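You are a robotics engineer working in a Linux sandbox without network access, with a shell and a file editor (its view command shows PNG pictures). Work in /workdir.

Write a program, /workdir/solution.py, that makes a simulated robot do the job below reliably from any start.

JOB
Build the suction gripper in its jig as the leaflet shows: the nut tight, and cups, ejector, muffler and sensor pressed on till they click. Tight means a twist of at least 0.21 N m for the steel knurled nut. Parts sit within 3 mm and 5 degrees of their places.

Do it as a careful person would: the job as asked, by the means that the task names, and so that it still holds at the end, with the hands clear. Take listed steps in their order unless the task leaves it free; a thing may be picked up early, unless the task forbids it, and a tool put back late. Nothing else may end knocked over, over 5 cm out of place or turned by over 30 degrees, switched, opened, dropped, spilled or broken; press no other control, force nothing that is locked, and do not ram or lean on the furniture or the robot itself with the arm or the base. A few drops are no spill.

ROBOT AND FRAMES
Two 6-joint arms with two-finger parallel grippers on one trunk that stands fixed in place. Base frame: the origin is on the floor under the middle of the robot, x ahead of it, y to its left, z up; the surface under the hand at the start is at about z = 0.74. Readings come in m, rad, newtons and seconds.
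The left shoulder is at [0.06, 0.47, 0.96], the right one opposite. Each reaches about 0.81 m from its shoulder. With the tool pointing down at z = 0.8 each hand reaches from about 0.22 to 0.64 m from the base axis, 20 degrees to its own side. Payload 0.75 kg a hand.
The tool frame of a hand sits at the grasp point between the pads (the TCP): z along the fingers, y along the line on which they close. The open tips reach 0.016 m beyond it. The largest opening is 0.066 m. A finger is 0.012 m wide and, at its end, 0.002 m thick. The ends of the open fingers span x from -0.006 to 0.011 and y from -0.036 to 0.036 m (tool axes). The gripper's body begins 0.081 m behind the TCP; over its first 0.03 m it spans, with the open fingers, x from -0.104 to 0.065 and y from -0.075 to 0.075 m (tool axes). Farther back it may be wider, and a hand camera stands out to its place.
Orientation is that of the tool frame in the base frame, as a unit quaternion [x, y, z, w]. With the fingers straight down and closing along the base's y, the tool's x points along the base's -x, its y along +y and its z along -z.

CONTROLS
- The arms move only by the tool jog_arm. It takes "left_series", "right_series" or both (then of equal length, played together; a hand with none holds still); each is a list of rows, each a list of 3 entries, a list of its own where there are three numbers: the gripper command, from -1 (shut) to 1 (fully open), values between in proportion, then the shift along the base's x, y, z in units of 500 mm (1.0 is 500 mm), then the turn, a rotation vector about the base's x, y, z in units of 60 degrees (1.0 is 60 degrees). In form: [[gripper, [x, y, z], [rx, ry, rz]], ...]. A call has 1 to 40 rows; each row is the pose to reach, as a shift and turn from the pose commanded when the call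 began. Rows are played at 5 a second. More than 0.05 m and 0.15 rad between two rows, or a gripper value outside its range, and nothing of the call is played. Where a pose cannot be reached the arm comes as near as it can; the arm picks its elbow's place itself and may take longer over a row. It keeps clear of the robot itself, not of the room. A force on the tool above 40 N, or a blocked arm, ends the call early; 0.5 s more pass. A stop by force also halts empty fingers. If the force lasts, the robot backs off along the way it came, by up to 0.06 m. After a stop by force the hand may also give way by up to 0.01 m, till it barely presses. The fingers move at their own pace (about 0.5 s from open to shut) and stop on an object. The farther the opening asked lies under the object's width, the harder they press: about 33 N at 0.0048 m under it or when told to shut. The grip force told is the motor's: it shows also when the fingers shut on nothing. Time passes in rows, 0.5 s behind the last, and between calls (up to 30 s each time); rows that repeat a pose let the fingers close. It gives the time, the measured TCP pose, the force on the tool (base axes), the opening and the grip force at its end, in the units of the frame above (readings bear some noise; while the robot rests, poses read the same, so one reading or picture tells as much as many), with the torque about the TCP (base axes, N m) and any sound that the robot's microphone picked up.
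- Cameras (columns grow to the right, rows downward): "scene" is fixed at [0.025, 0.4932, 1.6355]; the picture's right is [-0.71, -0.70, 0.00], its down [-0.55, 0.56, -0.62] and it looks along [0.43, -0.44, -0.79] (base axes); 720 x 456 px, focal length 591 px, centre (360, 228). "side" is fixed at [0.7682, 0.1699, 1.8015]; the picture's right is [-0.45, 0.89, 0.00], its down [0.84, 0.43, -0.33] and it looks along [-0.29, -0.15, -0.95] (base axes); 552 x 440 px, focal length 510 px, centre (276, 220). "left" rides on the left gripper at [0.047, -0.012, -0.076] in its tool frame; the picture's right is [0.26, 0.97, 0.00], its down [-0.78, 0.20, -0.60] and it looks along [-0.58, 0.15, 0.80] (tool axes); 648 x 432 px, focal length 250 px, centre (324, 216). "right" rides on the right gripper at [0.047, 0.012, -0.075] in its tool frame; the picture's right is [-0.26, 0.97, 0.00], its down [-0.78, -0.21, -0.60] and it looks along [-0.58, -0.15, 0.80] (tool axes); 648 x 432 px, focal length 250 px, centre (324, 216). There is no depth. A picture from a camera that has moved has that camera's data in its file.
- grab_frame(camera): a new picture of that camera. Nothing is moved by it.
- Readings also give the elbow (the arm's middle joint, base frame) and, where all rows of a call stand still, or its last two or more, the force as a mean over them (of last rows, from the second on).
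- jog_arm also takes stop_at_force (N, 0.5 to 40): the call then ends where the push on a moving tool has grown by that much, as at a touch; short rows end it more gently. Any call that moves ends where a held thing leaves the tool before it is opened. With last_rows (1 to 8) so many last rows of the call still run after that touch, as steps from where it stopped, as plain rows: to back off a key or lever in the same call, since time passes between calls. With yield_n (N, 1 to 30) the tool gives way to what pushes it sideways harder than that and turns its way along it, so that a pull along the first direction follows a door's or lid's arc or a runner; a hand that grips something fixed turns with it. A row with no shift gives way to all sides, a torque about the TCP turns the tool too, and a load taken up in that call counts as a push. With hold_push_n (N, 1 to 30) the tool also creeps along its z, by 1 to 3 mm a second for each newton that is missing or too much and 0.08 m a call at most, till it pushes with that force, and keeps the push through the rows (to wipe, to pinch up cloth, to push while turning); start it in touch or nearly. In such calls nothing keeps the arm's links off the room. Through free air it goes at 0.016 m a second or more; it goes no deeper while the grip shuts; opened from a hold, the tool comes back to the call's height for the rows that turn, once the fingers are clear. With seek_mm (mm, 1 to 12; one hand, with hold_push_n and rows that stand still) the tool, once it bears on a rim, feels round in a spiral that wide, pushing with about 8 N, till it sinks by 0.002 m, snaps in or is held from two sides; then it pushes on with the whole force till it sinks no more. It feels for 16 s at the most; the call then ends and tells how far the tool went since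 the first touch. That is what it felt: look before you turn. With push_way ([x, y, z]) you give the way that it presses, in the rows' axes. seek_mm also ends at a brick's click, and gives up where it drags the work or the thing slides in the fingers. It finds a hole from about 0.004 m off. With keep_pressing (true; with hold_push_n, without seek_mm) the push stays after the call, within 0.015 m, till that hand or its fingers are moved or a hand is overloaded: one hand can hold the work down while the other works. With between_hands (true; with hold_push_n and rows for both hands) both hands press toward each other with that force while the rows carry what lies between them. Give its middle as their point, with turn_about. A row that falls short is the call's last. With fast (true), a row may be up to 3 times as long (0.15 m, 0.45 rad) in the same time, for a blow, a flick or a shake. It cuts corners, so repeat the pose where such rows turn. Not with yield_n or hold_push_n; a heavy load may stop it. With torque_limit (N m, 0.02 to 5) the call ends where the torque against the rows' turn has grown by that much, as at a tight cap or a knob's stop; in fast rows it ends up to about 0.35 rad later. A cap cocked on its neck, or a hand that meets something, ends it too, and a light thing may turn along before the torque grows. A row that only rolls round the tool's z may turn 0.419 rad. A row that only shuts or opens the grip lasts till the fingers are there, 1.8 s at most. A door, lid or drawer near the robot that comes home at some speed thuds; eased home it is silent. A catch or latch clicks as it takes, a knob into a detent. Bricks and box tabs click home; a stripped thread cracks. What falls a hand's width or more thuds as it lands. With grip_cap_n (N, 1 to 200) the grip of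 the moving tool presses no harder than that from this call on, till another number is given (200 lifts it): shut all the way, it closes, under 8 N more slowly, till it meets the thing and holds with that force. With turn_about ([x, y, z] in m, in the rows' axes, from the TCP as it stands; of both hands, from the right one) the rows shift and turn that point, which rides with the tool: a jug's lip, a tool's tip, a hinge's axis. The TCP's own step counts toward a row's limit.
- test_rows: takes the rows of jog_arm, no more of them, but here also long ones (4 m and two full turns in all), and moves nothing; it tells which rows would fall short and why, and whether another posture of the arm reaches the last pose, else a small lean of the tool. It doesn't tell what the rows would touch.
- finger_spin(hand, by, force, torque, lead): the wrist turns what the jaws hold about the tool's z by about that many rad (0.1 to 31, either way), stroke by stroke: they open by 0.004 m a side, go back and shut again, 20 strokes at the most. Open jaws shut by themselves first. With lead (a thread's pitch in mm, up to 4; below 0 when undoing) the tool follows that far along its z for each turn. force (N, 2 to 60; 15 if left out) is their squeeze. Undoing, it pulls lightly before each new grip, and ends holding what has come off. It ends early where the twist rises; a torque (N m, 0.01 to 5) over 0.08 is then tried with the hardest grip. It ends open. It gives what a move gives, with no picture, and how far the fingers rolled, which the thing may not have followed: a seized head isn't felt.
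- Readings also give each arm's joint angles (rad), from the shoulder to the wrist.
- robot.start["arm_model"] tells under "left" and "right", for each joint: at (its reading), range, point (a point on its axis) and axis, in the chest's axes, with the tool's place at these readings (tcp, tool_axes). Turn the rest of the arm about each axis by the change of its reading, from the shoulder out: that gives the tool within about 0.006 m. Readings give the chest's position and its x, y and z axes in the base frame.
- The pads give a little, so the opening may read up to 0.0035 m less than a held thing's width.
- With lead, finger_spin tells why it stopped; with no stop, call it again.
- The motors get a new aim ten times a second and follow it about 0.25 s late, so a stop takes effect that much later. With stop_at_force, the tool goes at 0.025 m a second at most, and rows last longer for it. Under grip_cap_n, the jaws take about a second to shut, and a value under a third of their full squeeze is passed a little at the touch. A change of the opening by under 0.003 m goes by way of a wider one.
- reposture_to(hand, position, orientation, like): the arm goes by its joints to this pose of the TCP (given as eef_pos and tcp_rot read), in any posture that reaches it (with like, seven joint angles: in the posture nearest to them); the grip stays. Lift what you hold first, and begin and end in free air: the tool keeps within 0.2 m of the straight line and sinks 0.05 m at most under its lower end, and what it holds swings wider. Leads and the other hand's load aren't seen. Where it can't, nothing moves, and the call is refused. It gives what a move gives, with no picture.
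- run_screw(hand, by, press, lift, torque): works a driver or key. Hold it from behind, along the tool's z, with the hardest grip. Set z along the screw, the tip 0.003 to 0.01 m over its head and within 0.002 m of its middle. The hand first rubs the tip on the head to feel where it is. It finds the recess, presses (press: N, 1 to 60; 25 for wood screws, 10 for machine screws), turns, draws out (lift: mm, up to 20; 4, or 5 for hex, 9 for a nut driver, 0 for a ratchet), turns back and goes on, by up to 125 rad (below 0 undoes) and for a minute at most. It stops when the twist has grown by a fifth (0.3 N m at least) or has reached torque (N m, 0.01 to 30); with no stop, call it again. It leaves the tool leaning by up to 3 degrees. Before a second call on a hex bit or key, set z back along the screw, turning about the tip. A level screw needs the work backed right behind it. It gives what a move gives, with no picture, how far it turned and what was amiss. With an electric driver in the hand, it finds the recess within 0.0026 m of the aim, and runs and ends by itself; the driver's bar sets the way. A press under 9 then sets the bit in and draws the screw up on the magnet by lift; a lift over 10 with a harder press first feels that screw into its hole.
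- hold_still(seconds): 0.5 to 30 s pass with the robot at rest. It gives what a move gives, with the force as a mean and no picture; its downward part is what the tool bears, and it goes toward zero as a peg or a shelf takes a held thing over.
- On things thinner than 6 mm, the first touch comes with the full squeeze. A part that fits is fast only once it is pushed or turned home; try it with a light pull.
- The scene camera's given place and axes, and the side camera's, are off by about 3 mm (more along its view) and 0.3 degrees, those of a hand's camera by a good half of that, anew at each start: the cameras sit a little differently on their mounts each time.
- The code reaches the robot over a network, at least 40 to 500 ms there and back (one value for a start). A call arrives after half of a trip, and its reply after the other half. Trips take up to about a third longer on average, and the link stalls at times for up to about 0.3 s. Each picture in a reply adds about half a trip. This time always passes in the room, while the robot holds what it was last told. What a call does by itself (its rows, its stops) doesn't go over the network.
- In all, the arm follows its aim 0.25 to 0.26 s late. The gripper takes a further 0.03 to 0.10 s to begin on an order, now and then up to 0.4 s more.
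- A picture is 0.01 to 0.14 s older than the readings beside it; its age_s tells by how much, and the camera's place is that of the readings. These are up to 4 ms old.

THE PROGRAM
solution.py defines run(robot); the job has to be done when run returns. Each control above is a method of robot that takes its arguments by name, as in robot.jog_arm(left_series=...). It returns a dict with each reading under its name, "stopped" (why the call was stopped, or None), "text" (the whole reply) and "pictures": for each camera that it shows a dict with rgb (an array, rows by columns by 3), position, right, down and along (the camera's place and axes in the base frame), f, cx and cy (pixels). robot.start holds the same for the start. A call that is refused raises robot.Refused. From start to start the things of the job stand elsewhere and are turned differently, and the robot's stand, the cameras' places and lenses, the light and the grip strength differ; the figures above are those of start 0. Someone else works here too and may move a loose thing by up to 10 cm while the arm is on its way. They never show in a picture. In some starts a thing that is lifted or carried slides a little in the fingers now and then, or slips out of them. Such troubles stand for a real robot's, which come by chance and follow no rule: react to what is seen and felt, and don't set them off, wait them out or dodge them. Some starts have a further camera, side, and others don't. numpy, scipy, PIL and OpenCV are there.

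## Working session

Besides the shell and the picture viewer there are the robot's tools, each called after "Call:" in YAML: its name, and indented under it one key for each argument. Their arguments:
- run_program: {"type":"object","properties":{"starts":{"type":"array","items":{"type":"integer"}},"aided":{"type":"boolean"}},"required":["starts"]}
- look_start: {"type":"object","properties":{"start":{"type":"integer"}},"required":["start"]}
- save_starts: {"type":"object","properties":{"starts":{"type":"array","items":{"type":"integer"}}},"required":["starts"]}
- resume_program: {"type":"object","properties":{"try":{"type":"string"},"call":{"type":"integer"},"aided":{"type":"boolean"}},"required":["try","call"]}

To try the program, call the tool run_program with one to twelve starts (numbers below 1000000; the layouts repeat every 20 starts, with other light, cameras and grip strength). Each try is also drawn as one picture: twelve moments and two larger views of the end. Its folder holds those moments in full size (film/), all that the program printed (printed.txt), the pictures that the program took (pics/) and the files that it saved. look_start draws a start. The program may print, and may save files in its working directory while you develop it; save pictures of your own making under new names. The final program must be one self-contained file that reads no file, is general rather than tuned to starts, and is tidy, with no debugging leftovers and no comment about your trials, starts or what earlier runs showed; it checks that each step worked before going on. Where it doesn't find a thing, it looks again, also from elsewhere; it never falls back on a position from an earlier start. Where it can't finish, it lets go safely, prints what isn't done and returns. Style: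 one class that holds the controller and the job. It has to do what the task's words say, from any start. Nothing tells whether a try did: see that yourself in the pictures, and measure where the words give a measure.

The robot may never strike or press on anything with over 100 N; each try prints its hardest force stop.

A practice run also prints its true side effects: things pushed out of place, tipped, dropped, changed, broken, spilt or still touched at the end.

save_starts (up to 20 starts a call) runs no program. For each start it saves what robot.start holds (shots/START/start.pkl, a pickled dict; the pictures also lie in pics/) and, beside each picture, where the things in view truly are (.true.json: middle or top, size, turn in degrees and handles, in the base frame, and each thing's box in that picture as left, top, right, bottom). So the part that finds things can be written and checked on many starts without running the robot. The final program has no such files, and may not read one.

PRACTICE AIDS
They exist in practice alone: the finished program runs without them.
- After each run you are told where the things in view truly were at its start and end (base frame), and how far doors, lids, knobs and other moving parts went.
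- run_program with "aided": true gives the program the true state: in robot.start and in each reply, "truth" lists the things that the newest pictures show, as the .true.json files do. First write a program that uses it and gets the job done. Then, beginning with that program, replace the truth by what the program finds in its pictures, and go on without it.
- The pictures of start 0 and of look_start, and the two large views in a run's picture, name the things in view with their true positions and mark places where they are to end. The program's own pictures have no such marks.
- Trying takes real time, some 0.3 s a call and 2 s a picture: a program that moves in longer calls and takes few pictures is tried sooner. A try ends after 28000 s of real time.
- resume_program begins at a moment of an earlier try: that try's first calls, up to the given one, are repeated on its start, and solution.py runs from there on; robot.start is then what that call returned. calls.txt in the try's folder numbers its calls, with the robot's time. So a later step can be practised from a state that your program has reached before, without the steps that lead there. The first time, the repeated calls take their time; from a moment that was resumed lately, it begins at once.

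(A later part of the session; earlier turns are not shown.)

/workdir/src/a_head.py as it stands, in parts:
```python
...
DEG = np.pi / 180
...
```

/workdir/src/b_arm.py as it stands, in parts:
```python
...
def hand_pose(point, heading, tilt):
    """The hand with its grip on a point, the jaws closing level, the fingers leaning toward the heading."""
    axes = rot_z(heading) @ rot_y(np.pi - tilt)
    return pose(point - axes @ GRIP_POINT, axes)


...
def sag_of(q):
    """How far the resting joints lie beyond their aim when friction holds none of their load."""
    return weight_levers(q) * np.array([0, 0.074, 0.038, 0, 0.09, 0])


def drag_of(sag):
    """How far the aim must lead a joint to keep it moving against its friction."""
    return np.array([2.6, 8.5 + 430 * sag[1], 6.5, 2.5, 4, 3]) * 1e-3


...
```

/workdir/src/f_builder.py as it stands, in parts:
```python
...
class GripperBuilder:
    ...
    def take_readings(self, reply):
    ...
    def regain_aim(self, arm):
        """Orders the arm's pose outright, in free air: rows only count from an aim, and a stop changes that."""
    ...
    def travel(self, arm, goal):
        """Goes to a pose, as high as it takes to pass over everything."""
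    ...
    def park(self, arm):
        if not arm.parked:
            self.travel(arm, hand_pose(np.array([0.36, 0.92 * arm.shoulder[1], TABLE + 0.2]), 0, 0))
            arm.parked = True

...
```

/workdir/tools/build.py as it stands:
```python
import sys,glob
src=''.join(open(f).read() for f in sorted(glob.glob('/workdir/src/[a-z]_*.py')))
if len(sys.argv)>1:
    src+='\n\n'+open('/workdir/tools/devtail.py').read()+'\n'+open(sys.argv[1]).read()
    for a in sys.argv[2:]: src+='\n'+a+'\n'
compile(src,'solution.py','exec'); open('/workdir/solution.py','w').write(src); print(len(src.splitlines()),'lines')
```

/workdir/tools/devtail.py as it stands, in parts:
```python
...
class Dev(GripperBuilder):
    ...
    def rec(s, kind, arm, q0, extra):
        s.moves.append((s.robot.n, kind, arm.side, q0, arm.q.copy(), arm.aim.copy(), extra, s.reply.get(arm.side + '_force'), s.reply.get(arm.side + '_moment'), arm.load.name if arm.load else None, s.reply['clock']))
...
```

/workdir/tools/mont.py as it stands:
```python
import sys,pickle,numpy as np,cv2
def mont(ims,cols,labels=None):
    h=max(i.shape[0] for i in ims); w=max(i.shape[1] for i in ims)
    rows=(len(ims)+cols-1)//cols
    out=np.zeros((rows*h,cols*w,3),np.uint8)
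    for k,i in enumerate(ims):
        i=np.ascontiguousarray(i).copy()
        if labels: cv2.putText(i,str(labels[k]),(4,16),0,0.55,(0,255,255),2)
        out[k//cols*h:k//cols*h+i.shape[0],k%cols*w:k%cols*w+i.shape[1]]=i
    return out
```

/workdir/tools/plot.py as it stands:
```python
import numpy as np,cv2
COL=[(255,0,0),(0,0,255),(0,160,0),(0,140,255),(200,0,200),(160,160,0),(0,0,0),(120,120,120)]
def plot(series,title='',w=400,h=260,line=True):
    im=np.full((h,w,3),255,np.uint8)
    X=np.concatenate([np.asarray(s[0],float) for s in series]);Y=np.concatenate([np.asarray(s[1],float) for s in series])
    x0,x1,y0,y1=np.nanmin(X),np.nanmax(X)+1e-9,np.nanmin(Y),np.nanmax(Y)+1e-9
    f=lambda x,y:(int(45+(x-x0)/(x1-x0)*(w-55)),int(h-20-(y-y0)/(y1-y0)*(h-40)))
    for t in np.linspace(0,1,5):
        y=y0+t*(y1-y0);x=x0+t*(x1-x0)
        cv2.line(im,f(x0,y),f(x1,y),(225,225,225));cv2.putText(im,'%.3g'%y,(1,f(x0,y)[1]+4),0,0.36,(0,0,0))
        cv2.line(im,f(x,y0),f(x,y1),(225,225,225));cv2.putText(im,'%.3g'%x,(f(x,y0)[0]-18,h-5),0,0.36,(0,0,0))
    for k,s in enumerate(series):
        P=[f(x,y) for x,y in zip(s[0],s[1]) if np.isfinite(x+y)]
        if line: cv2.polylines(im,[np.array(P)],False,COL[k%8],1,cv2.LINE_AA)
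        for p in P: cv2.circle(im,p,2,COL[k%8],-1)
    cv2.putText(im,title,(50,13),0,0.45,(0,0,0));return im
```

```bash
cd /workdir && cut -c1-230 runs/017_start12/log.txt | head -90; cat runs/017_start12/printed.txt | head -20; head -5 runs/017_start12/calls.txt | cut -c1-300
```

```text
route right frame 0.9 final tilt [14.01 14.  ] heading [-5.05 -4.49] to [530.8   24.91 782.  ] cpu 0.0
207 glide left by [ 0.  0. 30.] miss [0.41 0.09 0.37] qerr [ 1.  1. -2. -0.  2. -1.] F [-1.4, 1.7, -6.9]
208 travel left tcp [363.99 431.83 951.67] q [-0.17 -0.19  2.15  0.01  1.18 -0.19] miss [-0.01 -0.48  0.67] t 427.4
209 travel right tcp [ 520.5  -305.84  847.37] q [ 0.36  0.56  1.5  -0.12  0.86  0.43] miss [ 1.02 -0.37  1.36] t 430.9
210 look right  hand [-0.49  0.08 -1.    0.13 -0.12  0.03] sup 0.84
       frame ok [0.84 0.81] v0.7 moved [ 0.07  0.27 -0.02  0.07  0.05  0.1 ] at [ 570.24 -219.46  753.72] true [ 594. -211.  761.] yaw 0.0 tilt 0 d [23.75  8.46 -0.22]
211 glide right by [  5.61  -0.61 -54.75] miss [2.26 0.54 3.12] qerr [ 0. -3. -5. -2.  0.  0.] F [4.5, 2.3, -1.2]
212 look right  hand [-0.07  0.06 -0.26  0.08  0.1  -0.01] sup 0.79
       frame ok [0.79 0.8 ] v0.3 moved [ 0.07 -0.28 -0.02  0.07 -0.04  0.01] at [ 570.28 -219.75  753.7 ] true [ 594. -211.  761.] yaw 0.0 tilt 0 d [23.72  8.75 -0.2 ]
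213 nudge [2.1  1.18 3.18] -> [0.86 0.2  1.03] want [  0.   0.  12.  -5. -10.   6.] got [-0.  0.  9. -5. -8.  5.]
214 glide right by [  1.87  -0.47 -22.38] miss [0.47 1.   2.09] qerr [ 1. -3. -2.  4.  3. -3.] F [-3.4, -0.5, -1.7]
215 look right  hand [-0.    0.01 -0.18 -0.01  0.13  0.01] sup 0.88
       frame ok [0.88 0.81] v0.2 moved [ 0.56  0.2  -0.02  0.   -0.08 -0.04] at [ 570.86 -219.6   753.68] true [ 594. -211.  761.] yaw 0.0 tilt 0 d [23.15  8.6  -0.18]
216 nudge [0.12 1.06 2.81] -> [0.91 0.04 1.84] want [ 0.  6.  0. -8. -3. 10.] got [-0.  2.  1. -9. -5. 10.]
217 nudge [0.91 0.04 1.84] -> [0.17 0.22 0.63] want [0. 4. 0. 2. 0. 0.] got [-1.  2. -0.  5.  1. -2.]
218 jaws 0.0 -> 27.6 force 31.2
219 look right  hand [ 0.15 -0.15 -0.05 -0.01  0.07  0.  ] sup 0.86
       frame ok [0.86 0.72] v0.2 moved [ 0.15  0.19  0.   -0.01 -0.06  0.05] at [ 571.02 -219.42  753.68] true [ 594. -211.  762.] yaw 0.0 tilt 0 d [22.99  8.42  0.82]
220 glide right by [ 0.  0. 25.] miss [1.55 0.27 0.31] qerr [ 0.  1. -2. -4. -6.  5.] F [2.9, 0.2, -3.7]
221 glide right by [ 0.  0. 60.] miss [0.85 0.35 0.52] qerr [ 1. -1.  1. -2. -6.  9.] F [-0.8, -0.6, -11.0]
222 travel right tcp [486.86 -59.85 886.22] q [ 0.81  0.86  0.82 -0.17  1.28  0.83] miss [1.39 1.79 4.02] t 455.6
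223 look right anch hand [-0.34 -0.69  1.15 -0.3   0.07  0.13] sup 0.82
       frame ok [0.85 0.69] v0.2 moved [ 0.18 -0.01 -0.06  0.14 -0.1   0.02] at [528.03  26.92 868.28] true [531.  32. 878.] yaw 0.0 tilt 1 d [3.03 5.23 2.22]
224 glide right by [  2.81  -1.6  -38.24] miss [3.1  0.58 4.41] qerr [ -2.   0. -14.  -1.   4.   4.] F [-13.6, -14.3, -5.2]
225 look right anch hand [ 0.11 -0.07  0.17 -0.03  0.03  0.  ] sup 0.81
       frame ok [0.84 0.71] v0.2 moved [ 0.14 -0.   -0.1   0.1  -0.14  0.08] at [534.33  25.66 833.11] true [537.  31. 843.] yaw 0.0 tilt 0 d [2.72 5.41 2.39]
226 nudge [ 3.53  0.74  6.11  0.47 -0.44 -0.34] -> [ 2.84  2.41  5.73  0.81 -0.42  0.19] want [-0.  0. 16.  6. -6. -7.] got [ -1.  -0.   3.   6.  -9. -10.]
227 nudge [ 2.84  2.41  5.73  0.81 -0.42  0.19] -> [1.17 0.84 1.48 0.74 0.05 0.06] want [-0.  0. 14. -0.  0. -0.] got [-1. -1. 14.  4. -6.  1.]
228 nudge [1.17 0.84 1.48 0.74 0.05 0.06] -> [ 0.59  0.41 -1.12  0.61  0.06  0.16] want [-0.  0.  5. -0.  0. -0.] got [ 0.  0.  7. -2. -6. -0.]
229 nudge [ 0.59  0.41 -1.12  0.61  0.06  0.16] -> [ 1.86  0.67  0.74  0.86 -0.07 -0.04] want [ 0.  0. -6.  2. 11. -0.] got [-1. -1. -3.  1. -0.  2.]
230 nudge [ 1.86  0.67  0.74  0.86 -0.07 -0.04] -> [ 1.49  1.16  1.99  0.51 -0.16 -0.08] want [ 3.  0.  0. -6.  9.  0.] got [ 3.  2. -9. -6. 11.  3.]
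231 look right anch hand [ 0.28  0.16  0.02 -0.04  0.03 -0.01] sup 0.82
       frame ok [0.85 0.75] v0.2 moved [ 0.05  0.02 -0.13  0.09 -0.07  0.12] at [531.64  26.57 828.98] true [535.  32. 839.] yaw 0.0 tilt 0 d [3.37 5.51 2.52]
232 nudge [ 0.84  1.66  1.98  0.65 -0.05  0.13] -> [ 2.14  2.35  6.69  0.73 -0.32  0.12] want [-0.  0.  0. -3.  9. -0.] got [  0.  -1. -12.  -2.   8.  -1.]
233 nudge [ 2.14  2.35  6.69  0.73 -0.32  0.12] -> [ 2.36  2.4   5.03  0.89 -0.33 -0.21] want [-0.  0. 17. -0. -5.  4.] got [ 0.  0.  6.  0. -7.  7.]
234 nudge [ 2.36  2.4   5.03  0.89 -0.33 -0.21] -> [ 1.99  1.56  4.63  0.63 -0.31 -0.01] want [ 0.  0. 12. -3.  0. -4.] got [-0. -1.  2. -2.  2. -4.]
235 nudge [ 1.99  1.56  4.63  0.63 -0.31 -0.01] -> [ 0.86  1.3   3.23  0.54  0.05 -0.03] want [-0.  0. 10. -0.  0. -0.] got [-0.  2. -1.  3.  5. -1.]
236 nudge [ 0.86  1.3   3.23  0.54  0.05 -0.03] -> [ 2.21  0.67  5.3   0.66 -0.07 -0.13] want [ 0.  0.  6. -2.  0. -0.] got [-2. -2. -2.  0.  1. -1.]
237 look right anch hand [-0.27  0.04 -0.16  0.   -0.03  0.01] sup 0.81
       frame ok [0.82 0.74] v0.2 moved [-0.01  0.04 -0.18  0.06  0.    0.15] at [532.94  26.14 832.39] true [536.  32. 842.] yaw 0.0 tilt 0 d [3.06 5.95 2.11]
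238 nudge [ 2.14  1.22  5.39  0.67  0.   -0.04] -> [ 1.7   2.05  1.98  0.96 -0.06  0.17] want [-0.  0. 15.  0. -8. -0.] got [ -0.   0.  13.   3. -18.  -1.]
239 nudge [ 1.7   2.05  1.98  0.96 -0.06  0.17] -> [ 2.37  2.03  4.1   0.97 -0.06  0.05] want [-0.  0.  0. -0. 13. -0.] got [-0.  0. -8.  0.  7.  0.]
240 nudge [ 2.37  2.03  4.1   0.97 -0.06  0.05] -> [1.03 2.1  2.54 0.97 0.17 0.17] want [-0.  0. 11. -0.  0. -0.] got [ 0. -1.  5.  3. -2. -2.]
241 nudge [1.03 2.1  2.54 0.97 0.17 0.17] -> [ 1.42  1.01  3.62  0.41 -0.13 -0.14] want [  4.   0.   5. -15.   6.   9.] got [  3.  -1.  -3. -12.   8.  10.]
242 nudge [ 1.42  1.01  3.62  0.41 -0.13 -0.14] -> [ 2.13  1.62  3.2   0.61 -0.39  0.01] want [ 0.  0. 10.  0. -5. -0.] got [ -0.  -0.   4.  -1. -10.  -1.]
243 look right anch hand [-0.02 -0.03  0.12  0.01  0.01 -0.  ] sup 0.80
       frame ok [0.84 0.74] v0.2 moved [-0.01  0.03 -0.29  0.01  0.08  0.14] at [532.77  27.01 829.93] true [536.  32. 840.] yaw 0.0 tilt 0 d [3.27 5.07 2.57]
244 nudge [ 1.97  2.1   2.93  0.63 -0.27  0.03] -> [0.88 1.88 1.33 0.57 0.06 0.01] want [-0.  0.  5. -0.  8. -0.] got [-0.  1.  1.  3.  3. -1.]
245 nudge [0.88 1.88 1.33 0.57 0.06 0.01] -> [ 2.43  1.37  3.52  0.46 -0.3  -0.24] want [-0.  0.  0. -3.  9. -0.] got [ 0. -1. -4. -6.  3.  6.]
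246 nudge [ 2.43  1.37  3.52  0.46 -0.3  -0.24] -> [ 1.36  0.19  1.05  0.34 -0.17 -0.14] want [-0.  0.  9.  0.  0. -6.] got [-1. -3. 13. -0. -7. -1.]
247 nudge [ 1.36  0.19  1.05  0.34 -0.17 -0.14] -> [ 2.24  1.75  3.85  0.67 -0.31 -0.09] want [-0.  0.  0.  3.  5. -4.] got [-0.  1. -8.  3.  2. -2.]
248 nudge [ 2.24  1.75  3.85  0.67 -0.31 -0.09] -> [ 1.32  0.75 -0.17  0.33 -0.17 -0.02] want [-0.  0. 10.  0.  0. -2.] got [ 1.  3.  6. -3. -3.  0.]
249 glide right by [ -1.23  -0.67 -15.21] miss [2.88 3.38 6.2 ] qerr [  1.  -8.  -2.  -0. -14.  14.] F [-0.8, -1.6, 4.9]
250 glide right by [-2.88 -3.38 10.8 ] miss [1.79 1.51 0.61] qerr [ -0.   5. -10.   1.  -2.   0.] F [5.1, 4.9, -3.8]
251 look right anch hand [ 0.2  -0.19  0.03 -0.02  0.01 -0.01] sup 0.81
       frame ok [0.85 0.7 ] v0.2 moved [-0.04  0.08 -0.07  0.52  0.88  0.2 ] at [532.69  26.77 829.41] true [536.  32. 840.] yaw 0.0 tilt 1 d [3.25 5.35 3.09]
252 nudge [1.89 1.86 2.41 0.96 0.43 0.06] -> [ 2.55  1.6   4.43  0.43 -0.17 -0.23] want [  5.   0.   0. -15.  14.   7.] got [  5.  -2.  -3. -16.   5.  13.]
253 nudge [ 2.55  1.6   4.43  0.43 -0.17 -0.23] -> [ 1.67  1.36  3.14  0.29 -0.04 -0.02] want [-0.  0. 10.  0.  0. -5.] got [ 0.  0.  3.  0. -1. -4.]
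254 nudge [ 1.67  1.36  3.14  0.29 -0.04 -0.02] -> [ 1.7   2.2   5.02  0.41 -0.05 -0.01] want [ 0.  0.  8. -0.  0. -0.] got [ 0. -0. -6.  2.  4. -1.]
255 nudge [ 1.7   2.2   5.02  0.41 -0.05 -0.01] -> [ 2.48  2.9   5.82  0.61 -0.19  0.14] want [ 0.  0. 11. -3.  0. -0.] got [-1.  1. -2.  1. -3. -3.]
256 nudge [ 2.48  2.9   5.82  0.61 -0.19  0.14] -> [ 1.61  2.22  3.26  0.5  -0.06  0.12] want [ 0.  0. 14. -3.  0. -0.] got [ 0. -0.  8. -0. -5.  1.]
257 look right anch hand [-0.08 -0.09 -0.02 -0.01  0.    0.02] sup 0.81
       frame ok [0.85 0.7 ] v0.2 moved [-0.05  0.08 -0.17  0.47  0.97  0.2 ] at [532.3   27.49 829.97] true [535.  33. 840.] yaw 0.0 tilt 0 d [2.7  5.58 2.53]
258 nudge [1.5  2.57 2.97 0.52 0.02 0.17] -> [ 1.61  1.46  3.23  0.28  0.16 -0.04] want [ 0.  0.  5. -4.  8. -0.] got [-0.  1. -5. -2.  9.  2.]
259 nudge [ 1.61  1.46  3.23  0.28  0.16 -0.04] -> [ 1.77  1.88  6.33  0.4   0.27 -0.02] want [ 0.  0.  8. -0.  0. -0.] got [-1. -1. -9.  4.  9. -4.]
260 nudge [ 1.77  1.88  6.33  0.4   0.27 -0.02] -> [ 2.02  2.45  3.47  0.59 -0.09  0.12] want [  0.   0.  18.  -3. -10.  -0.] got [  1.  -1.  15.  -3. -21.   3.]
261 nudge [ 2.02  2.45  3.47  0.59 -0.09  0.12] -> [0.07 0.5  1.32 0.17 0.51 0.06] want [ 0.  0.  5. -0.  9. -0.] got [-1.  0.  2.  2. 11. -2.]
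262 nudge [0.07 0.5  1.32 0.17 0.51 0.06] -> [1.85 1.46 3.95 0.37 0.04 0.09] want [ 0.  0.  2. -2.  0.  0.] got [ 0. -1. -4. -3. -3.  1.]
263 look right anch hand [-0.08  0.21 -0.02 -0.01 -0.01  0.01] sup 0.81
       frame ok [0.83 0.7 ] v0.2 moved [-0.12  0.1  -0.21  0.46  1.    0.24] at [532.53  26.87 830.95] true [536.  32. 841.] yaw 0.0 tilt 0 d [3.46 5.19 2.55]
264 nudge [1.73 1.95 3.95 0.42 0.06 0.14] -> [ 1.98  1.7   2.42  0.52  0.17 -0.09] want [ 0.  0. 10. -0.  0.  3.] got [-1.  2.  2.  2. -3.  4.]
265 nudge [ 1.98  1.7   2.42  0.52  0.17 -0.09] -> [2.21 2.31 4.75 0.48 0.06 0.13] want [-0.  0.  0.  0. 12. -5.] got [ 0. -0. -7. -1.  6. -5.]
266 nudge [2.21 2.31 4.75 0.48 0.06 0.13] -> [ 2.12  2.53  4.6   0.63  0.16 -0.08] want [-0.  0. 12. -0.  0.  2.] got [ 0.  0.  0.  3. -0.  3.]
267 nudge [ 2.12  2.53  4.6   0.63  0.16 -0.08] -> [1.91 1.87 4.2  0.51 0.17 0.02] want [-0.  0. 12. -3.  0. -0.] got [-0. -1.  3. -1. -1. -2.]
268 nudge [1.91 1.87 4.2  0.51 0.17 0.02] -> [1.06 1.8  2.43 0.51 0.4  0.13] want [ 0.  0. 10. -0.  0. -0.] got [-1.  1.  3.  3. -1. -3.]
269 look right anch hand [-0.03 -0.04  0.02  0.01 -0.   -0.02] sup 0.80
       frame ok [0.84 0.7 ] v0.2 moved [-0.14  0.1  -0.32  0.4   1.07  0.22] at [532.24  26.38 829.16] true [535.  32. 839.] yaw 0.0 tilt 1 d [2.71 5.68 2.34]
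270 nudge [1.44 1.46 2.16 0.43 0.32 0.04] -> [ 1.98  1.39  2.53  0.47  0.35 -0.21] want [-0.  0.  4. -0.  5. -0.] got [-0.  1. -4.  0.  3.  4.]
271 nudge [ 1.98  1.39  2.53  0.47  0.35 -0.21] -> [1.86 1.48 2.73 0.55 0.24 0.03] want [-0.  0.  8.  0.  0. -4.] got [-1. -3.  6.  0. -6. -4.]
272 nudge [1.86 1.48 2.73 0.55 0.24 0.03] -> [1.24 2.55 3.08 0.65 0.23 0.16] want [ 0.  0.  8. -0.  0. -0.] got [ 1. -0. -0.  1. -1. -1.]
273 nudge [1.24 2.55 3.08 0.65 0.23 0.16] -> [1.41 1.63 3.63 0.42 0.25 0.13] want [ 0.  0.  6. -5.  6. -0.] got [-0. -0. -3. -3.  6. -0.]
274 nudge [1.41 1.63 3.63 0.42 0.25 0.13] -> [ 2.02  1.29  2.5   0.46  0.24 -0.21] want [ 0.  0.  9. -0.  0.  2.] got [-0.  2.  1. -1. -2.  7.]
275 glide right by [ -1.77  -1.29 -17.97] miss [5.05 3.72 9.48] qerr [ -0. -12.  -5.  -4. -18.   2.] F [14.2, 13.6, 11.7]
276 glide right by [-5.05 -3.72  7.52] miss [1.07 0.97 0.89] qerr [-0.  1. -4.  1. -3.  2.] F [-0.8, -0.4, -4.4]
277 look right anch hand [ 0.26 -0.13  0.04  0.01  0.01 -0.01] sup 0.80
       frame ok [0.81 0.77] v0.2 moved [-0.37  0.1  -0.96 -0.16  1.18  0.25] at [531.62  26.45 828.91] true [535.  32. 839.] yaw 0.0 tilt 1 d [3.39 5.52 2.59]
278 nudge [ 0.82  1.54  1.91 -0.2  -0.12 -0.06] -> [ 1.78  1.57  2.61 -0.17 -0.41 -0.06] want [ 0.  0.  6. -3.  0. -0.] got [ 0. -1.  1. -3. -4.  1.]
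279 nudge [ 1.78  1.57  2.61 -0.17 -0.41 -0.06] -> [ 2.18  2.45  1.8   0.04 -0.65 -0.03] want [-0.  0.  8.  0.  0. -0.] got [  1.  -0.   5.  -1. -11.   3.]
280 nudge [ 2.18  2.45  1.8   0.04 -0.65 -0.03] -> [ 1.74  1.06  2.76 -0.27 -0.4  -0.19] want [ 0.  0.  0. -0. 15. -3.] got [-0. -1. -5. -1. 13.  0.]
281 nudge [ 1.74  1.06  2.76 -0.27 -0.4  -0.19] -> [ 1.05  1.63  3.64 -0.16 -0.29 -0.06] want [ 0.  0.  7.  0.  0. -4.] got [ 0. -2. -0.  3.  1. -3.]
da:b.fit(one('frame'),b.jig,(0,0,42)))
                  ~~~~~^^^^^^^^^^^^^^^^^^^^^^^^^^^^^
  File "solution.py", line 1463, in fit
    raise RuntimeError("insert failed")
RuntimeError: insert failed

calls 379
1 0.9 s reposture_to
2 5.8 s jog_arm
3 7.4 s jog_arm
4 7.6 s grab_frame
5 9.3 s jog_arm
```

View /workdir/runs/017_start12/o_0243.jpg

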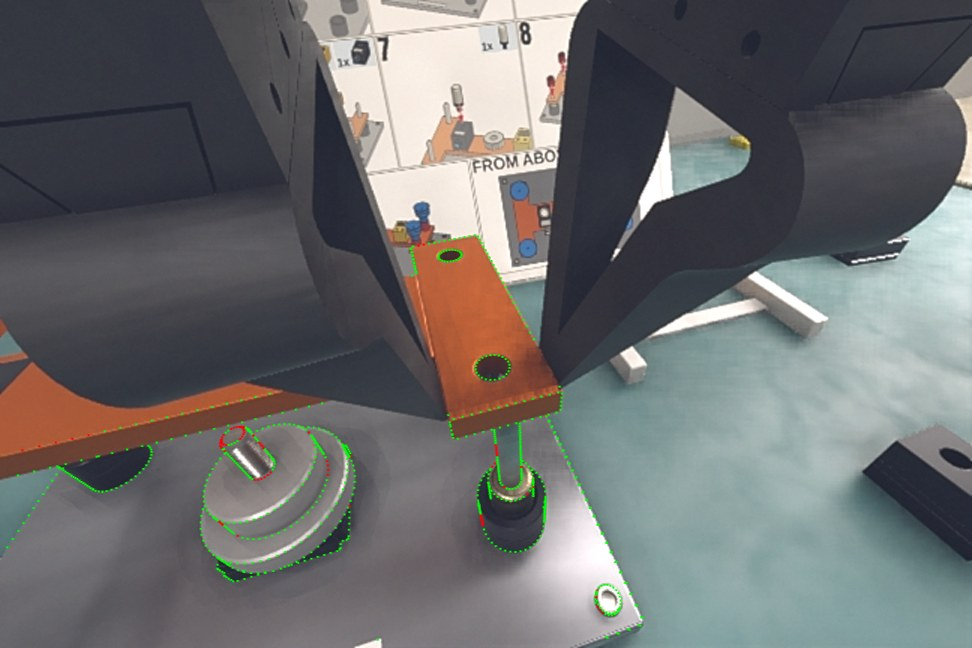

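```bash
cd /workdir && cat tools/fit_lag.py; cat > /tmp/lag2.py <<'EOF'
exec(open('/workdir/tools/dev.py').read())
for run in ('016_start12','017_start12'):
    R=pickle.load(open(f'/workdir/runs/{run}/rec.pkl','rb'))
    print(run)
    for m in R['moves']:
        n,kind,side,q0,q1,aim,aims,F,M,load,clock=m
        if side=='right' and (load=='frame' or 205<n<222) and n<262:
            # lead before relaxing
            dq=(q1-q0)*1e3
            lead=aims[-4] if len(aims)>=5 else aims[-1]
            print(n,load,'dq',dq.round(0),'q-lead-sag',((q1-lead-sag_of(q1))*1e3).round(0),'q-aim-sag',((q1-aim-sag_of(q1))*1e3).round(0), 'F',F)
print(drag_of(sag_of(q1))*1e3, sag_of(q1)*1e3,q1)
EOF
python3 /tmp/lag2.py
```

```text
import sys,pickle; sys.path.insert(0,'/workdir/tools')
from dev import *
np.set_printoptions(linewidth=200, suppress=True, precision=2)
allD=[]
for st in (0,1,12):
  mv=pickle.load(open(f'/workdir/runs/010_start{st}/rec.pkl','rb'))['moves']
  for side in ('left','right'):
    D=[]
    for m in mv:
        n,kind,sd,q0,q,aim,extra=m[:7]
        if sd!=side or kind!='jog': continue
        way=np.sign(aim-extra[0]); D.append((q,q-aim,way,np.abs(q-q0)))
    Q,E,W,M=map(np.array,zip(*D)); allD.append((Q,E,W,M))
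    L=np.array([weight_levers(q) for q in Q])
    print(st,side)
    for j in range(6):
        ok=M[:,j]>0.008
        A=np.c_[np.ones(len(Q)),-W[:,j]]
        if j in(1,2,4): A=np.c_[A,L[:,j],-W[:,j]*np.abs(L[:,j])]
        c=np.linalg.lstsq(A[ok],E[ok,j]*1e3,rcond=None)[0]
        print('  ',j,c,'rms %.1f'%np.std(A[ok]@c-E[ok,j]*1e3),ok.sum(),'meanL %.2f'%L[:,j].mean(), 'at mean', (c[0]+c[2]*L[:,j].mean(), c[1]+c[3]*L[:,j].mean()) if len(c)>2 else '')
pickle.dump(allD,open('/workdir/tools/lag.pkl','wb'))
016_start12
209 None dq [ 276.  536. -411. -120. -344.  431.] q-lead-sag [ -4. -19.   1.   3.  11.  -6.] q-aim-sag [-1.  0. -6.  1.  7. -3.] F [-6.0, -1.8, -1.9]
211 None dq [  -6.  106.    2.   -3. -116.    6.] q-lead-sag [  3. -25.   3.   7.   5.  -5.] q-aim-sag [ 0. -5. -3.  5.  1. -2.] F [5.3, 3.2, 1.0]
213 None dq [  0.  -0.  12.  -6. -14.   6.] q-lead-sag [ 0. -0. -9.  6.  5. -3.] q-aim-sag [ 0. -0. -2.  4.  1. -0.] F [-4.1, -1.7, -1.0]
214 None dq [ -4.  49. -14.  -6. -29.   1.] q-lead-sag [  2. -24.   6.   2.   8.  -4.] q-aim-sag [-1. -4. -1. -1.  4. -1.] F [-5.3, -2.9, -0.3]
216 None dq [-0.  2. -1.  1. -2. -0.] q-lead-sag [ -0. -23.  -1.   1.   8.  -5.] q-aim-sag [-0. -4. -1.  1.  4. -2.] F [-0.5, -0.5, 1.0]
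217 None dq [ 0.  2.  1.  1. -1. -0.] q-lead-sag [  0. -22.   1.   1.  -1.  -0.] q-aim-sag [ 0. -2.  1.  1. -1. -0.] F [-2.7, 0.1, -1.8]
218 None dq [-1. -0. -1.  2.  3. -2.] q-lead-sag [-0. -2.  0.  3.  2. -2.] q-aim-sag [-0. -2.  0.  3.  2. -2.] F [-7.2, -2.9, 0.1]
220 frame dq [ -1. -39.  -3.   9.  55. -19.] q-lead-sag [-1. 30.  9. -0. -3. -7.] q-aim-sag [ -1.  10.   3.   2.   1. -10.] F [2.8, 0.2, -4.6]
221 frame dq [   2. -119.  -45.   11.  177.  -22.] q-lead-sag [  2. -32. -19.  -0.  87.  -6.] q-aim-sag [ 2. 26. 16. -8. -5.  6.] F [0.1, -0.3, -11.4]
222 frame dq [ 451.  300. -620.  -70.  359.  428.] q-lead-sag [ -2. -22.  13.   4.  -1.  -8.] q-aim-sag [ 0. -1.  7.  1.  3. -5.] F [-7.3, -7.1, -3.8]
224 frame dq [ -2.  58.  10. -11. -63.  10.] q-lead-sag [  2. -14.  -7.   4.   5.  -7.] q-aim-sag [-0.  8. -1.  2.  1. -4.] F [10.9, 12.0, -2.0]
226 frame dq [ -1.   0. -15.   2.  15.   1.] q-lead-sag [-1.  0.  2.  2.  2. -8.] q-aim-sag [-1.  0. -5.  2.  6. -5.] F [4.9, 4.8, -1.3]
228 frame dq [-1.  1. -6. -2. 10. -1.] q-lead-sag [-1.  1. -6.  6. 10. -8.] q-aim-sag [-1.  1. -6.  3. 10. -5.] F [-13.7, -14.8, -5.0]
229 frame dq [  0.  -2.  17.   2. -14.   2.] q-lead-sag [ 0. -2.  4.  2.  1. -5.] q-aim-sag [ 0. -2. 10.  2. -3. -2.] F [-10.1, -8.8, -4.2]
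230 frame dq [-0.  1.  0. -3. -4. -5.] q-lead-sag [-0.  1. 14.  4. -4. -5.] q-aim-sag [-0.  1.  7.  1. -4. -5.] F [4.6, 5.2, -3.5]
231 frame dq [-0. -0. -6.  3.  3.  0.] q-lead-sag [ -0.  -0.   5.   3.   3. -10.] q-aim-sag [-0. -0. -2.  3.  3. -7.] F [5.4, 6.0, -1.0]
232 frame dq [-0. -0.  2. -0. -1.  2.] q-lead-sag [ -0.  -0.   2.  -0.  -1. -12.] q-aim-sag [-0. -0.  2. -0. -1. -9.] F [4.5, 5.7, -1.2]
233 frame dq [ 0.  1. -2. -1.  2.  1.] q-lead-sag [  0.   1.  -2.  -1.   2. -11.] q-aim-sag [ 0.  1. -2. -1.  2. -8.] F [3.2, 3.5, -2.3]
235 frame dq [-0. -1. -4. -4.  2. -2.] q-lead-sag [-0. -1.  5.  5.  2. -2.] q-aim-sag [-0. -1. -1.  3.  2. -2.] F [-7.9, -9.1, -4.7]
237 frame dq [ -1.  12.  19.  -3. -40.   5.] q-lead-sag [ -1. -22.  -4.   1.  -7.  -3.] q-aim-sag [ -1. -27. -10.   2.   4.  -5.] F [1.9, 2.4, 6.3]
238 frame dq [  0.  12.  30.  -1. -74.  12.] q-lead-sag [  0. -49.  -7.   7.  -1.  -4.] q-aim-sag [  0. -56. -10.   7.   9.  -6.] F [-6.1, -3.4, 18.9]
017_start12
209 None dq [ 276.  537. -413. -120. -343.  431.] q-lead-sag [ -4. -18.  -1.   3.  12.  -6.] q-aim-sag [-1.  1. -8.  1.  8. -3.] F [-5.9, -2.0, -2.2]
211 None dq [  -6.  108.    1.   -9. -116.    9.] q-lead-sag [  3. -23.   1.   1.   4.  -3.] q-aim-sag [ 0. -3. -5. -2.  0.  0.] F [4.5, 2.3, -1.2]
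213 None dq [-0.  0.  9. -5. -8.  5.] q-lead-sag [ -0.   0. -10.   3.   6.  -4.] q-aim-sag [-0.  0. -3.  0.  2. -1.] F [2.5, 0.8, -1.9]
214 None dq [ -3.  47. -11.   7. -35.  -5.] q-lead-sag [  3. -23.   5.   2.   7.  -0.] q-aim-sag [ 1. -3. -2.  4.  3. -3.] F [-3.4, -0.5, -1.7]
216 None dq [-0.  2.  1. -9. -5. 10.] q-lead-sag [ -0. -23.   1.   2.   2.  -3.] q-aim-sag [-0. -4.  1. -1. -2. -0.] F [2.3, 0.8, -1.6]
217 None dq [-1.  2. -0.  5.  1. -2.] q-lead-sag [ -1. -22.  -0.   1.   1.  -2.] q-aim-sag [-1. -2. -0.  4.  1. -2.] F [-2.1, -1.2, -1.9]
218 None dq [ 0. -0.  0. -4. -1.  1.] q-lead-sag [-0. -2.  0. -1. -0. -1.] q-aim-sag [-0. -2.  0. -1. -0. -1.] F [-4.6, -1.4, 0.3]
220 frame dq [  0. -48.  -7.   4.  48.  -5.] q-lead-sag [ 0. 29.  9. -8. -2.  3.] q-aim-sag [ 0.  7.  3. -5.  2. -0.] F [2.9, 0.2, -3.7]
221 frame dq [   1. -102.  -41.   13.  136.  -14.] q-lead-sag [  1. -37. -21.   3.  95.  -9.] q-aim-sag [ 1. 27. 12. -6. -2.  6.] F [-0.8, -0.6, -11.0]
222 frame dq [ 450.  288. -629.  -65.  400.  408.] q-lead-sag [ -3. -22.   7.   4.  -0.  -9.] q-aim-sag [-0.  3.  1.  2.  4. -6.] F [-13.7, -14.3, -7.1]
224 frame dq [ -4.  56.   7. -15. -54.  16.] q-lead-sag [  0. -17. -16.   1.  16.  -4.] q-aim-sag [-2.  7. -9. -1. 12. -1.] F [-13.6, -14.3, -5.2]
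226 frame dq [ -1.  -0.   3.   6.  -9. -10.] q-lead-sag [ -1.   7. -14.  -2.  10.  -6.] q-aim-sag [-1.  7. -8.  0.  6. -9.] F [-0.3, -0.7, -3.2]
227 frame dq [-1. -1. 14.  4. -6.  1.] q-lead-sag [-1.  6. -2.  4.  3. -4.] q-aim-sag [-1.  6.  5.  4.  3. -4.] F [-11.8, -11.0, -5.9]
228 frame dq [ 0.  0.  7. -2. -6. -0.] q-lead-sag [ 0.  7.  1. -2.  2. -5.] q-aim-sag [ 0.  7.  7. -2.  2. -5.] F [-8.1, -7.2, -5.5]
229 frame dq [-1. -1. -3.  1. -0.  2.] q-lead-sag [-1.  6. 14. -3. -7. -3.] q-aim-sag [-1.  6.  7. -1. -3. -3.] F [7.1, 6.9, -3.0]
230 frame dq [ 3.  2. -9. -6. 11.  3.] q-lead-sag [-2.  9. -4.  2.  7. -2.] q-aim-sag [ 0.  9. -4. -1. 11. -2.] F [-12.0, -13.6, -6.6]
232 frame dq [  0.  -1. -12.  -2.   8.  -1.] q-lead-sag [ 0.  6. -7.  3.  4. -6.] q-aim-sag [ 0.  6. -7.  1.  8. -6.] F [5.8, 6.2, -1.4]
233 frame dq [ 0.  0.  6.  0. -7.  7.] q-lead-sag [  0.   7. -13.   0.  11.  -5.] q-aim-sag [ 0.  7. -7.  0.  7. -2.] F [-5.2, -6.4, -4.4]
234 frame dq [-0. -1.  2. -2.  2. -4.] q-lead-sag [ -0.   6. -12.   3.  11.  -2.] q-aim-sag [-0.  6. -6.  0. 11. -5.] F [-13.4, -13.3, -5.7]
235 frame dq [-0.  2. -1.  3.  5. -1.] q-lead-sag [ -0.   9. -13.   3.  14.  -7.] q-aim-sag [-0.  9. -6.  3. 14. -7.] F [-6.1, -7.3, -4.7]
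236 frame dq [-2. -2. -2.  0.  1. -1.] q-lead-sag [ -2.   5. -10.   5.  10.  -6.] q-aim-sag [-2.  5. -3.  2. 10. -6.] F [-13.2, -14.0, -4.9]
238 frame dq [ -0.   0.  13.   3. -18.  -1.] q-lead-sag [-0.  7. -4.  3.  3. -7.] q-aim-sag [-0.  7.  2.  3. -1. -7.] F [-0.4, 0.3, -4.4]
239 frame dq [-0.  0. -8.  0.  7.  0.] q-lead-sag [-0.  7. -3.  0. -1. -5.] q-aim-sag [-0.  7. -3.  0.  3. -5.] F [10.7, 12.3, -0.1]
240 frame dq [ 0. -1.  5.  3. -2. -2.] q-lead-sag [ 0.  6. -8.  3.  7. -7.] q-aim-sag [ 0.  6. -1.  3.  7. -7.] F [-13.3, -13.2, -5.4]
241 frame dq [  3.  -1.  -3. -12.   8.  10.] q-lead-sag [-3.  6. -9.  5.  7. -8.] q-aim-sag [-1.  6. -3.  2. 11. -5.] F [-12.1, -12.1, -4.5]
242 frame dq [ -0.  -0.   4.  -1. -10.  -1.] q-lead-sag [-0.  7. -7. -1.  7. -7.] q-aim-sag [-0.  7. -1. -1.  3. -7.] F [-3.1, -3.8, -3.9]
244 frame dq [-0.  1.  1.  3.  3. -1.] q-lead-sag [-0.  8. -6.  3. -0. -6.] q-aim-sag [-0.  8.  1.  3.  4. -6.] F [9.2, 10.0, -1.3]
245 frame dq [ 0. -1. -4. -6.  3.  6.] q-lead-sag [ 0.  6.  1. -1. -2.  0.] q-aim-sag [ 0.  6.  1. -3.  2.  0.] F [-6.8, -7.8, -4.8]
246 frame dq [-1. -3. 13. -0. -7. -1.] q-lead-sag [-1.  4.  2. -0.  1.  2.] q-aim-sag [-1.  4.  9. -0.  1. -1.] F [-11.7, -12.3, -5.5]
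247 frame dq [-0.  1. -8.  3.  2. -2.] q-lead-sag [-0.  8. -3. -2.  2. -0.] q-aim-sag [-0.  8. -3.  0.  6. -3.] F [-12.8, -13.2, -5.9]
248 frame dq [ 1.  3.  6. -3. -3.  0.] q-lead-sag [ 1. 10. -6. -3.  6.  0.] q-aim-sag [ 1. 10.  1. -3.  6. -3.] F [-3.4, -5.2, -4.6]
249 frame dq [  2.   7.  20.  -5. -44.  22.] q-lead-sag [ -2. -21.   2.   1. -10.   8.] q-aim-sag [ -2. -26.  -4.   2.  -2.   6.] F [-0.8, -1.6, 4.9]
250 frame dq [ -1.  -5. -30.   4.  52. -22.] q-lead-sag [ 2. 36.  1. -2.  3. -2.] q-aim-sag [-0. 12. -5.  1.  7. -5.] F [5.1, 4.9, -3.8]
252 frame dq [  5.  -2.  -3. -16.   5.  13.] q-lead-sag [-3.  5.  2.  2. -4. -3.] q-aim-sag [-0.  5.  2. -1.  0.  0.] F [9.7, 9.7, -2.2]
253 frame dq [ 0.  0.  3.  0. -1. -4.] q-lead-sag [ 0.  7. -9.  0.  8. -2.] q-aim-sag [ 0.  7. -2.  0.  8. -5.] F [-1.0, -1.3, -2.5]
254 frame dq [ 0. -0. -6.  2.  4. -1.] q-lead-sag [  0.   7. -15.   2.  13.  -7.] q-aim-sag [ 0.  7. -9.  2. 13. -7.] F [-14.2, -15.6, -5.3]
255 frame dq [-1.  1. -2.  1. -3. -3.] q-lead-sag [ -1.   7. -14.   7.   5.  -9.] q-aim-sag [-1.  7. -8.  4.  5. -9.] F [-0.6, -0.5, -2.2]
256 frame dq [ 0. -0.  8. -0. -5.  1.] q-lead-sag [ 0.  7. -8.  5.  4. -5.] q-aim-sag [ 0.  7. -1.  2.  4. -5.] F [-8.3, -9.0, -5.4]
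258 frame dq [-0.  1. -5. -2.  9.  2.] q-lead-sag [ -0.   8. -11.   5.   6.  -4.] q-aim-sag [-0.  8. -4.  2. 10. -4.] F [0.0, 1.4, -3.3]
259 frame dq [-1. -1. -9.  4.  9. -4.] q-lead-sag [ -1.   6. -19.   4.  18.  -9.] q-aim-sag [ -1.   6. -12.   4.  18.  -9.] F [-13.9, -14.8, -4.1]
260 frame dq [  1.  -1.  15.  -3. -21.   3.] q-lead-sag [ 1.  6. -4.  2.  2. -3.] q-aim-sag [ 1.  6.  3. -0. -2. -3.] F [6.7, 7.5, -1.5]
261 frame dq [-1.  0.  2.  2. 11. -2.] q-lead-sag [-1.  7. -5.  2.  7. -8.] q-aim-sag [-1.  7.  1.  2. 11. -8.] F [-10.5, -10.7, -4.4]
[ 2.6   21.561  6.5    2.5    4.     3.   ] [ 0.    30.373  6.311  0.     1.878  0.   ] [ 0.814  0.896  0.909 -0.223  1.115  0.883]
```

```bash
cd /workdir && cat > exp6.py <<'EOF'
def job(b):
    r=b.robot; arm=b.right; out=[]
    b.park(b.left); b.park(arm)
    b.travel(arm, hand_pose(np.array([0.50,-0.06,0.88]),-5*DEG,14*DEG))
    b.regain_aim(arm)
    def note(tag,rep):
        b.take_readings(rep); out.append((tag,arm.q.copy(),arm.aim.copy(),rep['right_force'],rep['right_moment'],rep['clock']))
    z=[1.0,[0,0,0],[0,0,0]]
    for k in range(20): note('one',r.jog_arm(right_series=[z]))
    for k in range(6): note('still',r.hold_still(seconds=0.5))
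    for k in range(20): note('five',r.jog_arm(right_series=[z]*5))
    for k in range(14): note('stopf',r.jog_arm(right_series=[z],stop_at_force=39))
    for k in range(14): note('other',r.jog_arm(left_series=[z]))
    for k in range(20): note('tiny',r.jog_arm(right_series=[[1.0,[0,0,(-1)**k*0.0002],[0,0,0]]]))
    for k in range(20): note('back',r.jog_arm(right_series=[[1.0,[0,0,0.004],[0,0,0]],z]))
    for k in range(14): note('yield',r.jog_arm(right_series=[z],yield_n=30))
    for k in range(14): note('repos',(b.regain_aim(arm),b.reply)[1])
    pickle.dump(out,open('noise.pkl','wb'))
EOF
python3 tools/build.py exp6.py
```

```text
1582 lines
```

Call:
run_program:
  starts: [0]
  aided: true

```text
start 0: the program ran to its end; ended at 152 s after 148 calls; force stops 0; side effects: none; picture: runs/018_start0/film.png
truly, at the start (base frame, m): round tool flange middle [0.415, -0.173, 0.767], turned -69.0 degrees; orange gripper frame middle [0.606, -0.197, 0.761], turned -93.0 degrees; steel cup stem middle [0.594, 0.439, 0.779], turned -90.0 degrees; red spring sleeve middle [0.534, 0.439, 0.758], turned -90.0 degrees; steel cup stem middle [0.595, 0.384, 0.779], turned -90.0 degrees; red spring sleeve middle [0.535, 0.384, 0.758], turned -90.0 degrees; steel cup stem middle [0.595, 0.329, 0.779], turned -90.0 degrees; red spring sleeve middle [0.535, 0.329, 0.758], turned -90.0 degrees; steel cup stem middle [0.596, 0.274, 0.779], turned -90.0 degrees; red spring sleeve middle [0.536, 0.274, 0.758], turned -90.0 degrees; blue suction cup middle [0.474, 0.438, 0.764], turned -90.0 degrees; blue suction cup middle [0.475, 0.383, 0.764], turned -90.0 degrees; blue suction cup middle [0.475, 0.328, 0.764], turned -90.0 degrees; blue suction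 cup middle [0.476, 0.273, 0.764], turned -90.0 degrees; steel knurled nut middle [0.403, -0.247, 0.747], turned -90.0 degrees; black vacuum ejector middle [0.464, -0.295, 0.752], turned -112.0 degrees
truly, at the end (base frame, m): round tool flange middle [0.415, -0.173, 0.767], turned -69.0 degrees; orange gripper frame middle [0.606, -0.197, 0.761], turned -93.0 degrees; steel cup stem middle [0.594, 0.439, 0.779], turned -90.0 degrees; red spring sleeve middle [0.534, 0.439, 0.758], turned -90.0 degrees; steel cup stem middle [0.595, 0.384, 0.779], turned -90.0 degrees; red spring sleeve middle [0.535, 0.384, 0.758], turned -90.0 degrees; steel cup stem middle [0.595, 0.329, 0.779], turned -90.0 degrees; red spring sleeve middle [0.535, 0.329, 0.758], turned -90.0 degrees; steel cup stem middle [0.596, 0.274, 0.779], turned -90.0 degrees; red spring sleeve middle [0.536, 0.274, 0.758], turned -90.0 degrees; blue suction cup middle [0.474, 0.438, 0.764], turned -90.0 degrees; blue suction cup middle [0.475, 0.383, 0.764], turned -90.0 degrees; blue suction cup middle [0.475, 0.328, 0.764], turned -90.0 degrees; blue suction cup middle [0.476, 0.273, 0.764], turned -90.0 degrees; steel knurled nut middle [0.403, -0.247, 0.747], turned -90.0 degrees; black vacuum ejector middle [0.464, -0.295, 0.752], turned -112.0 degrees
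calls 148
```

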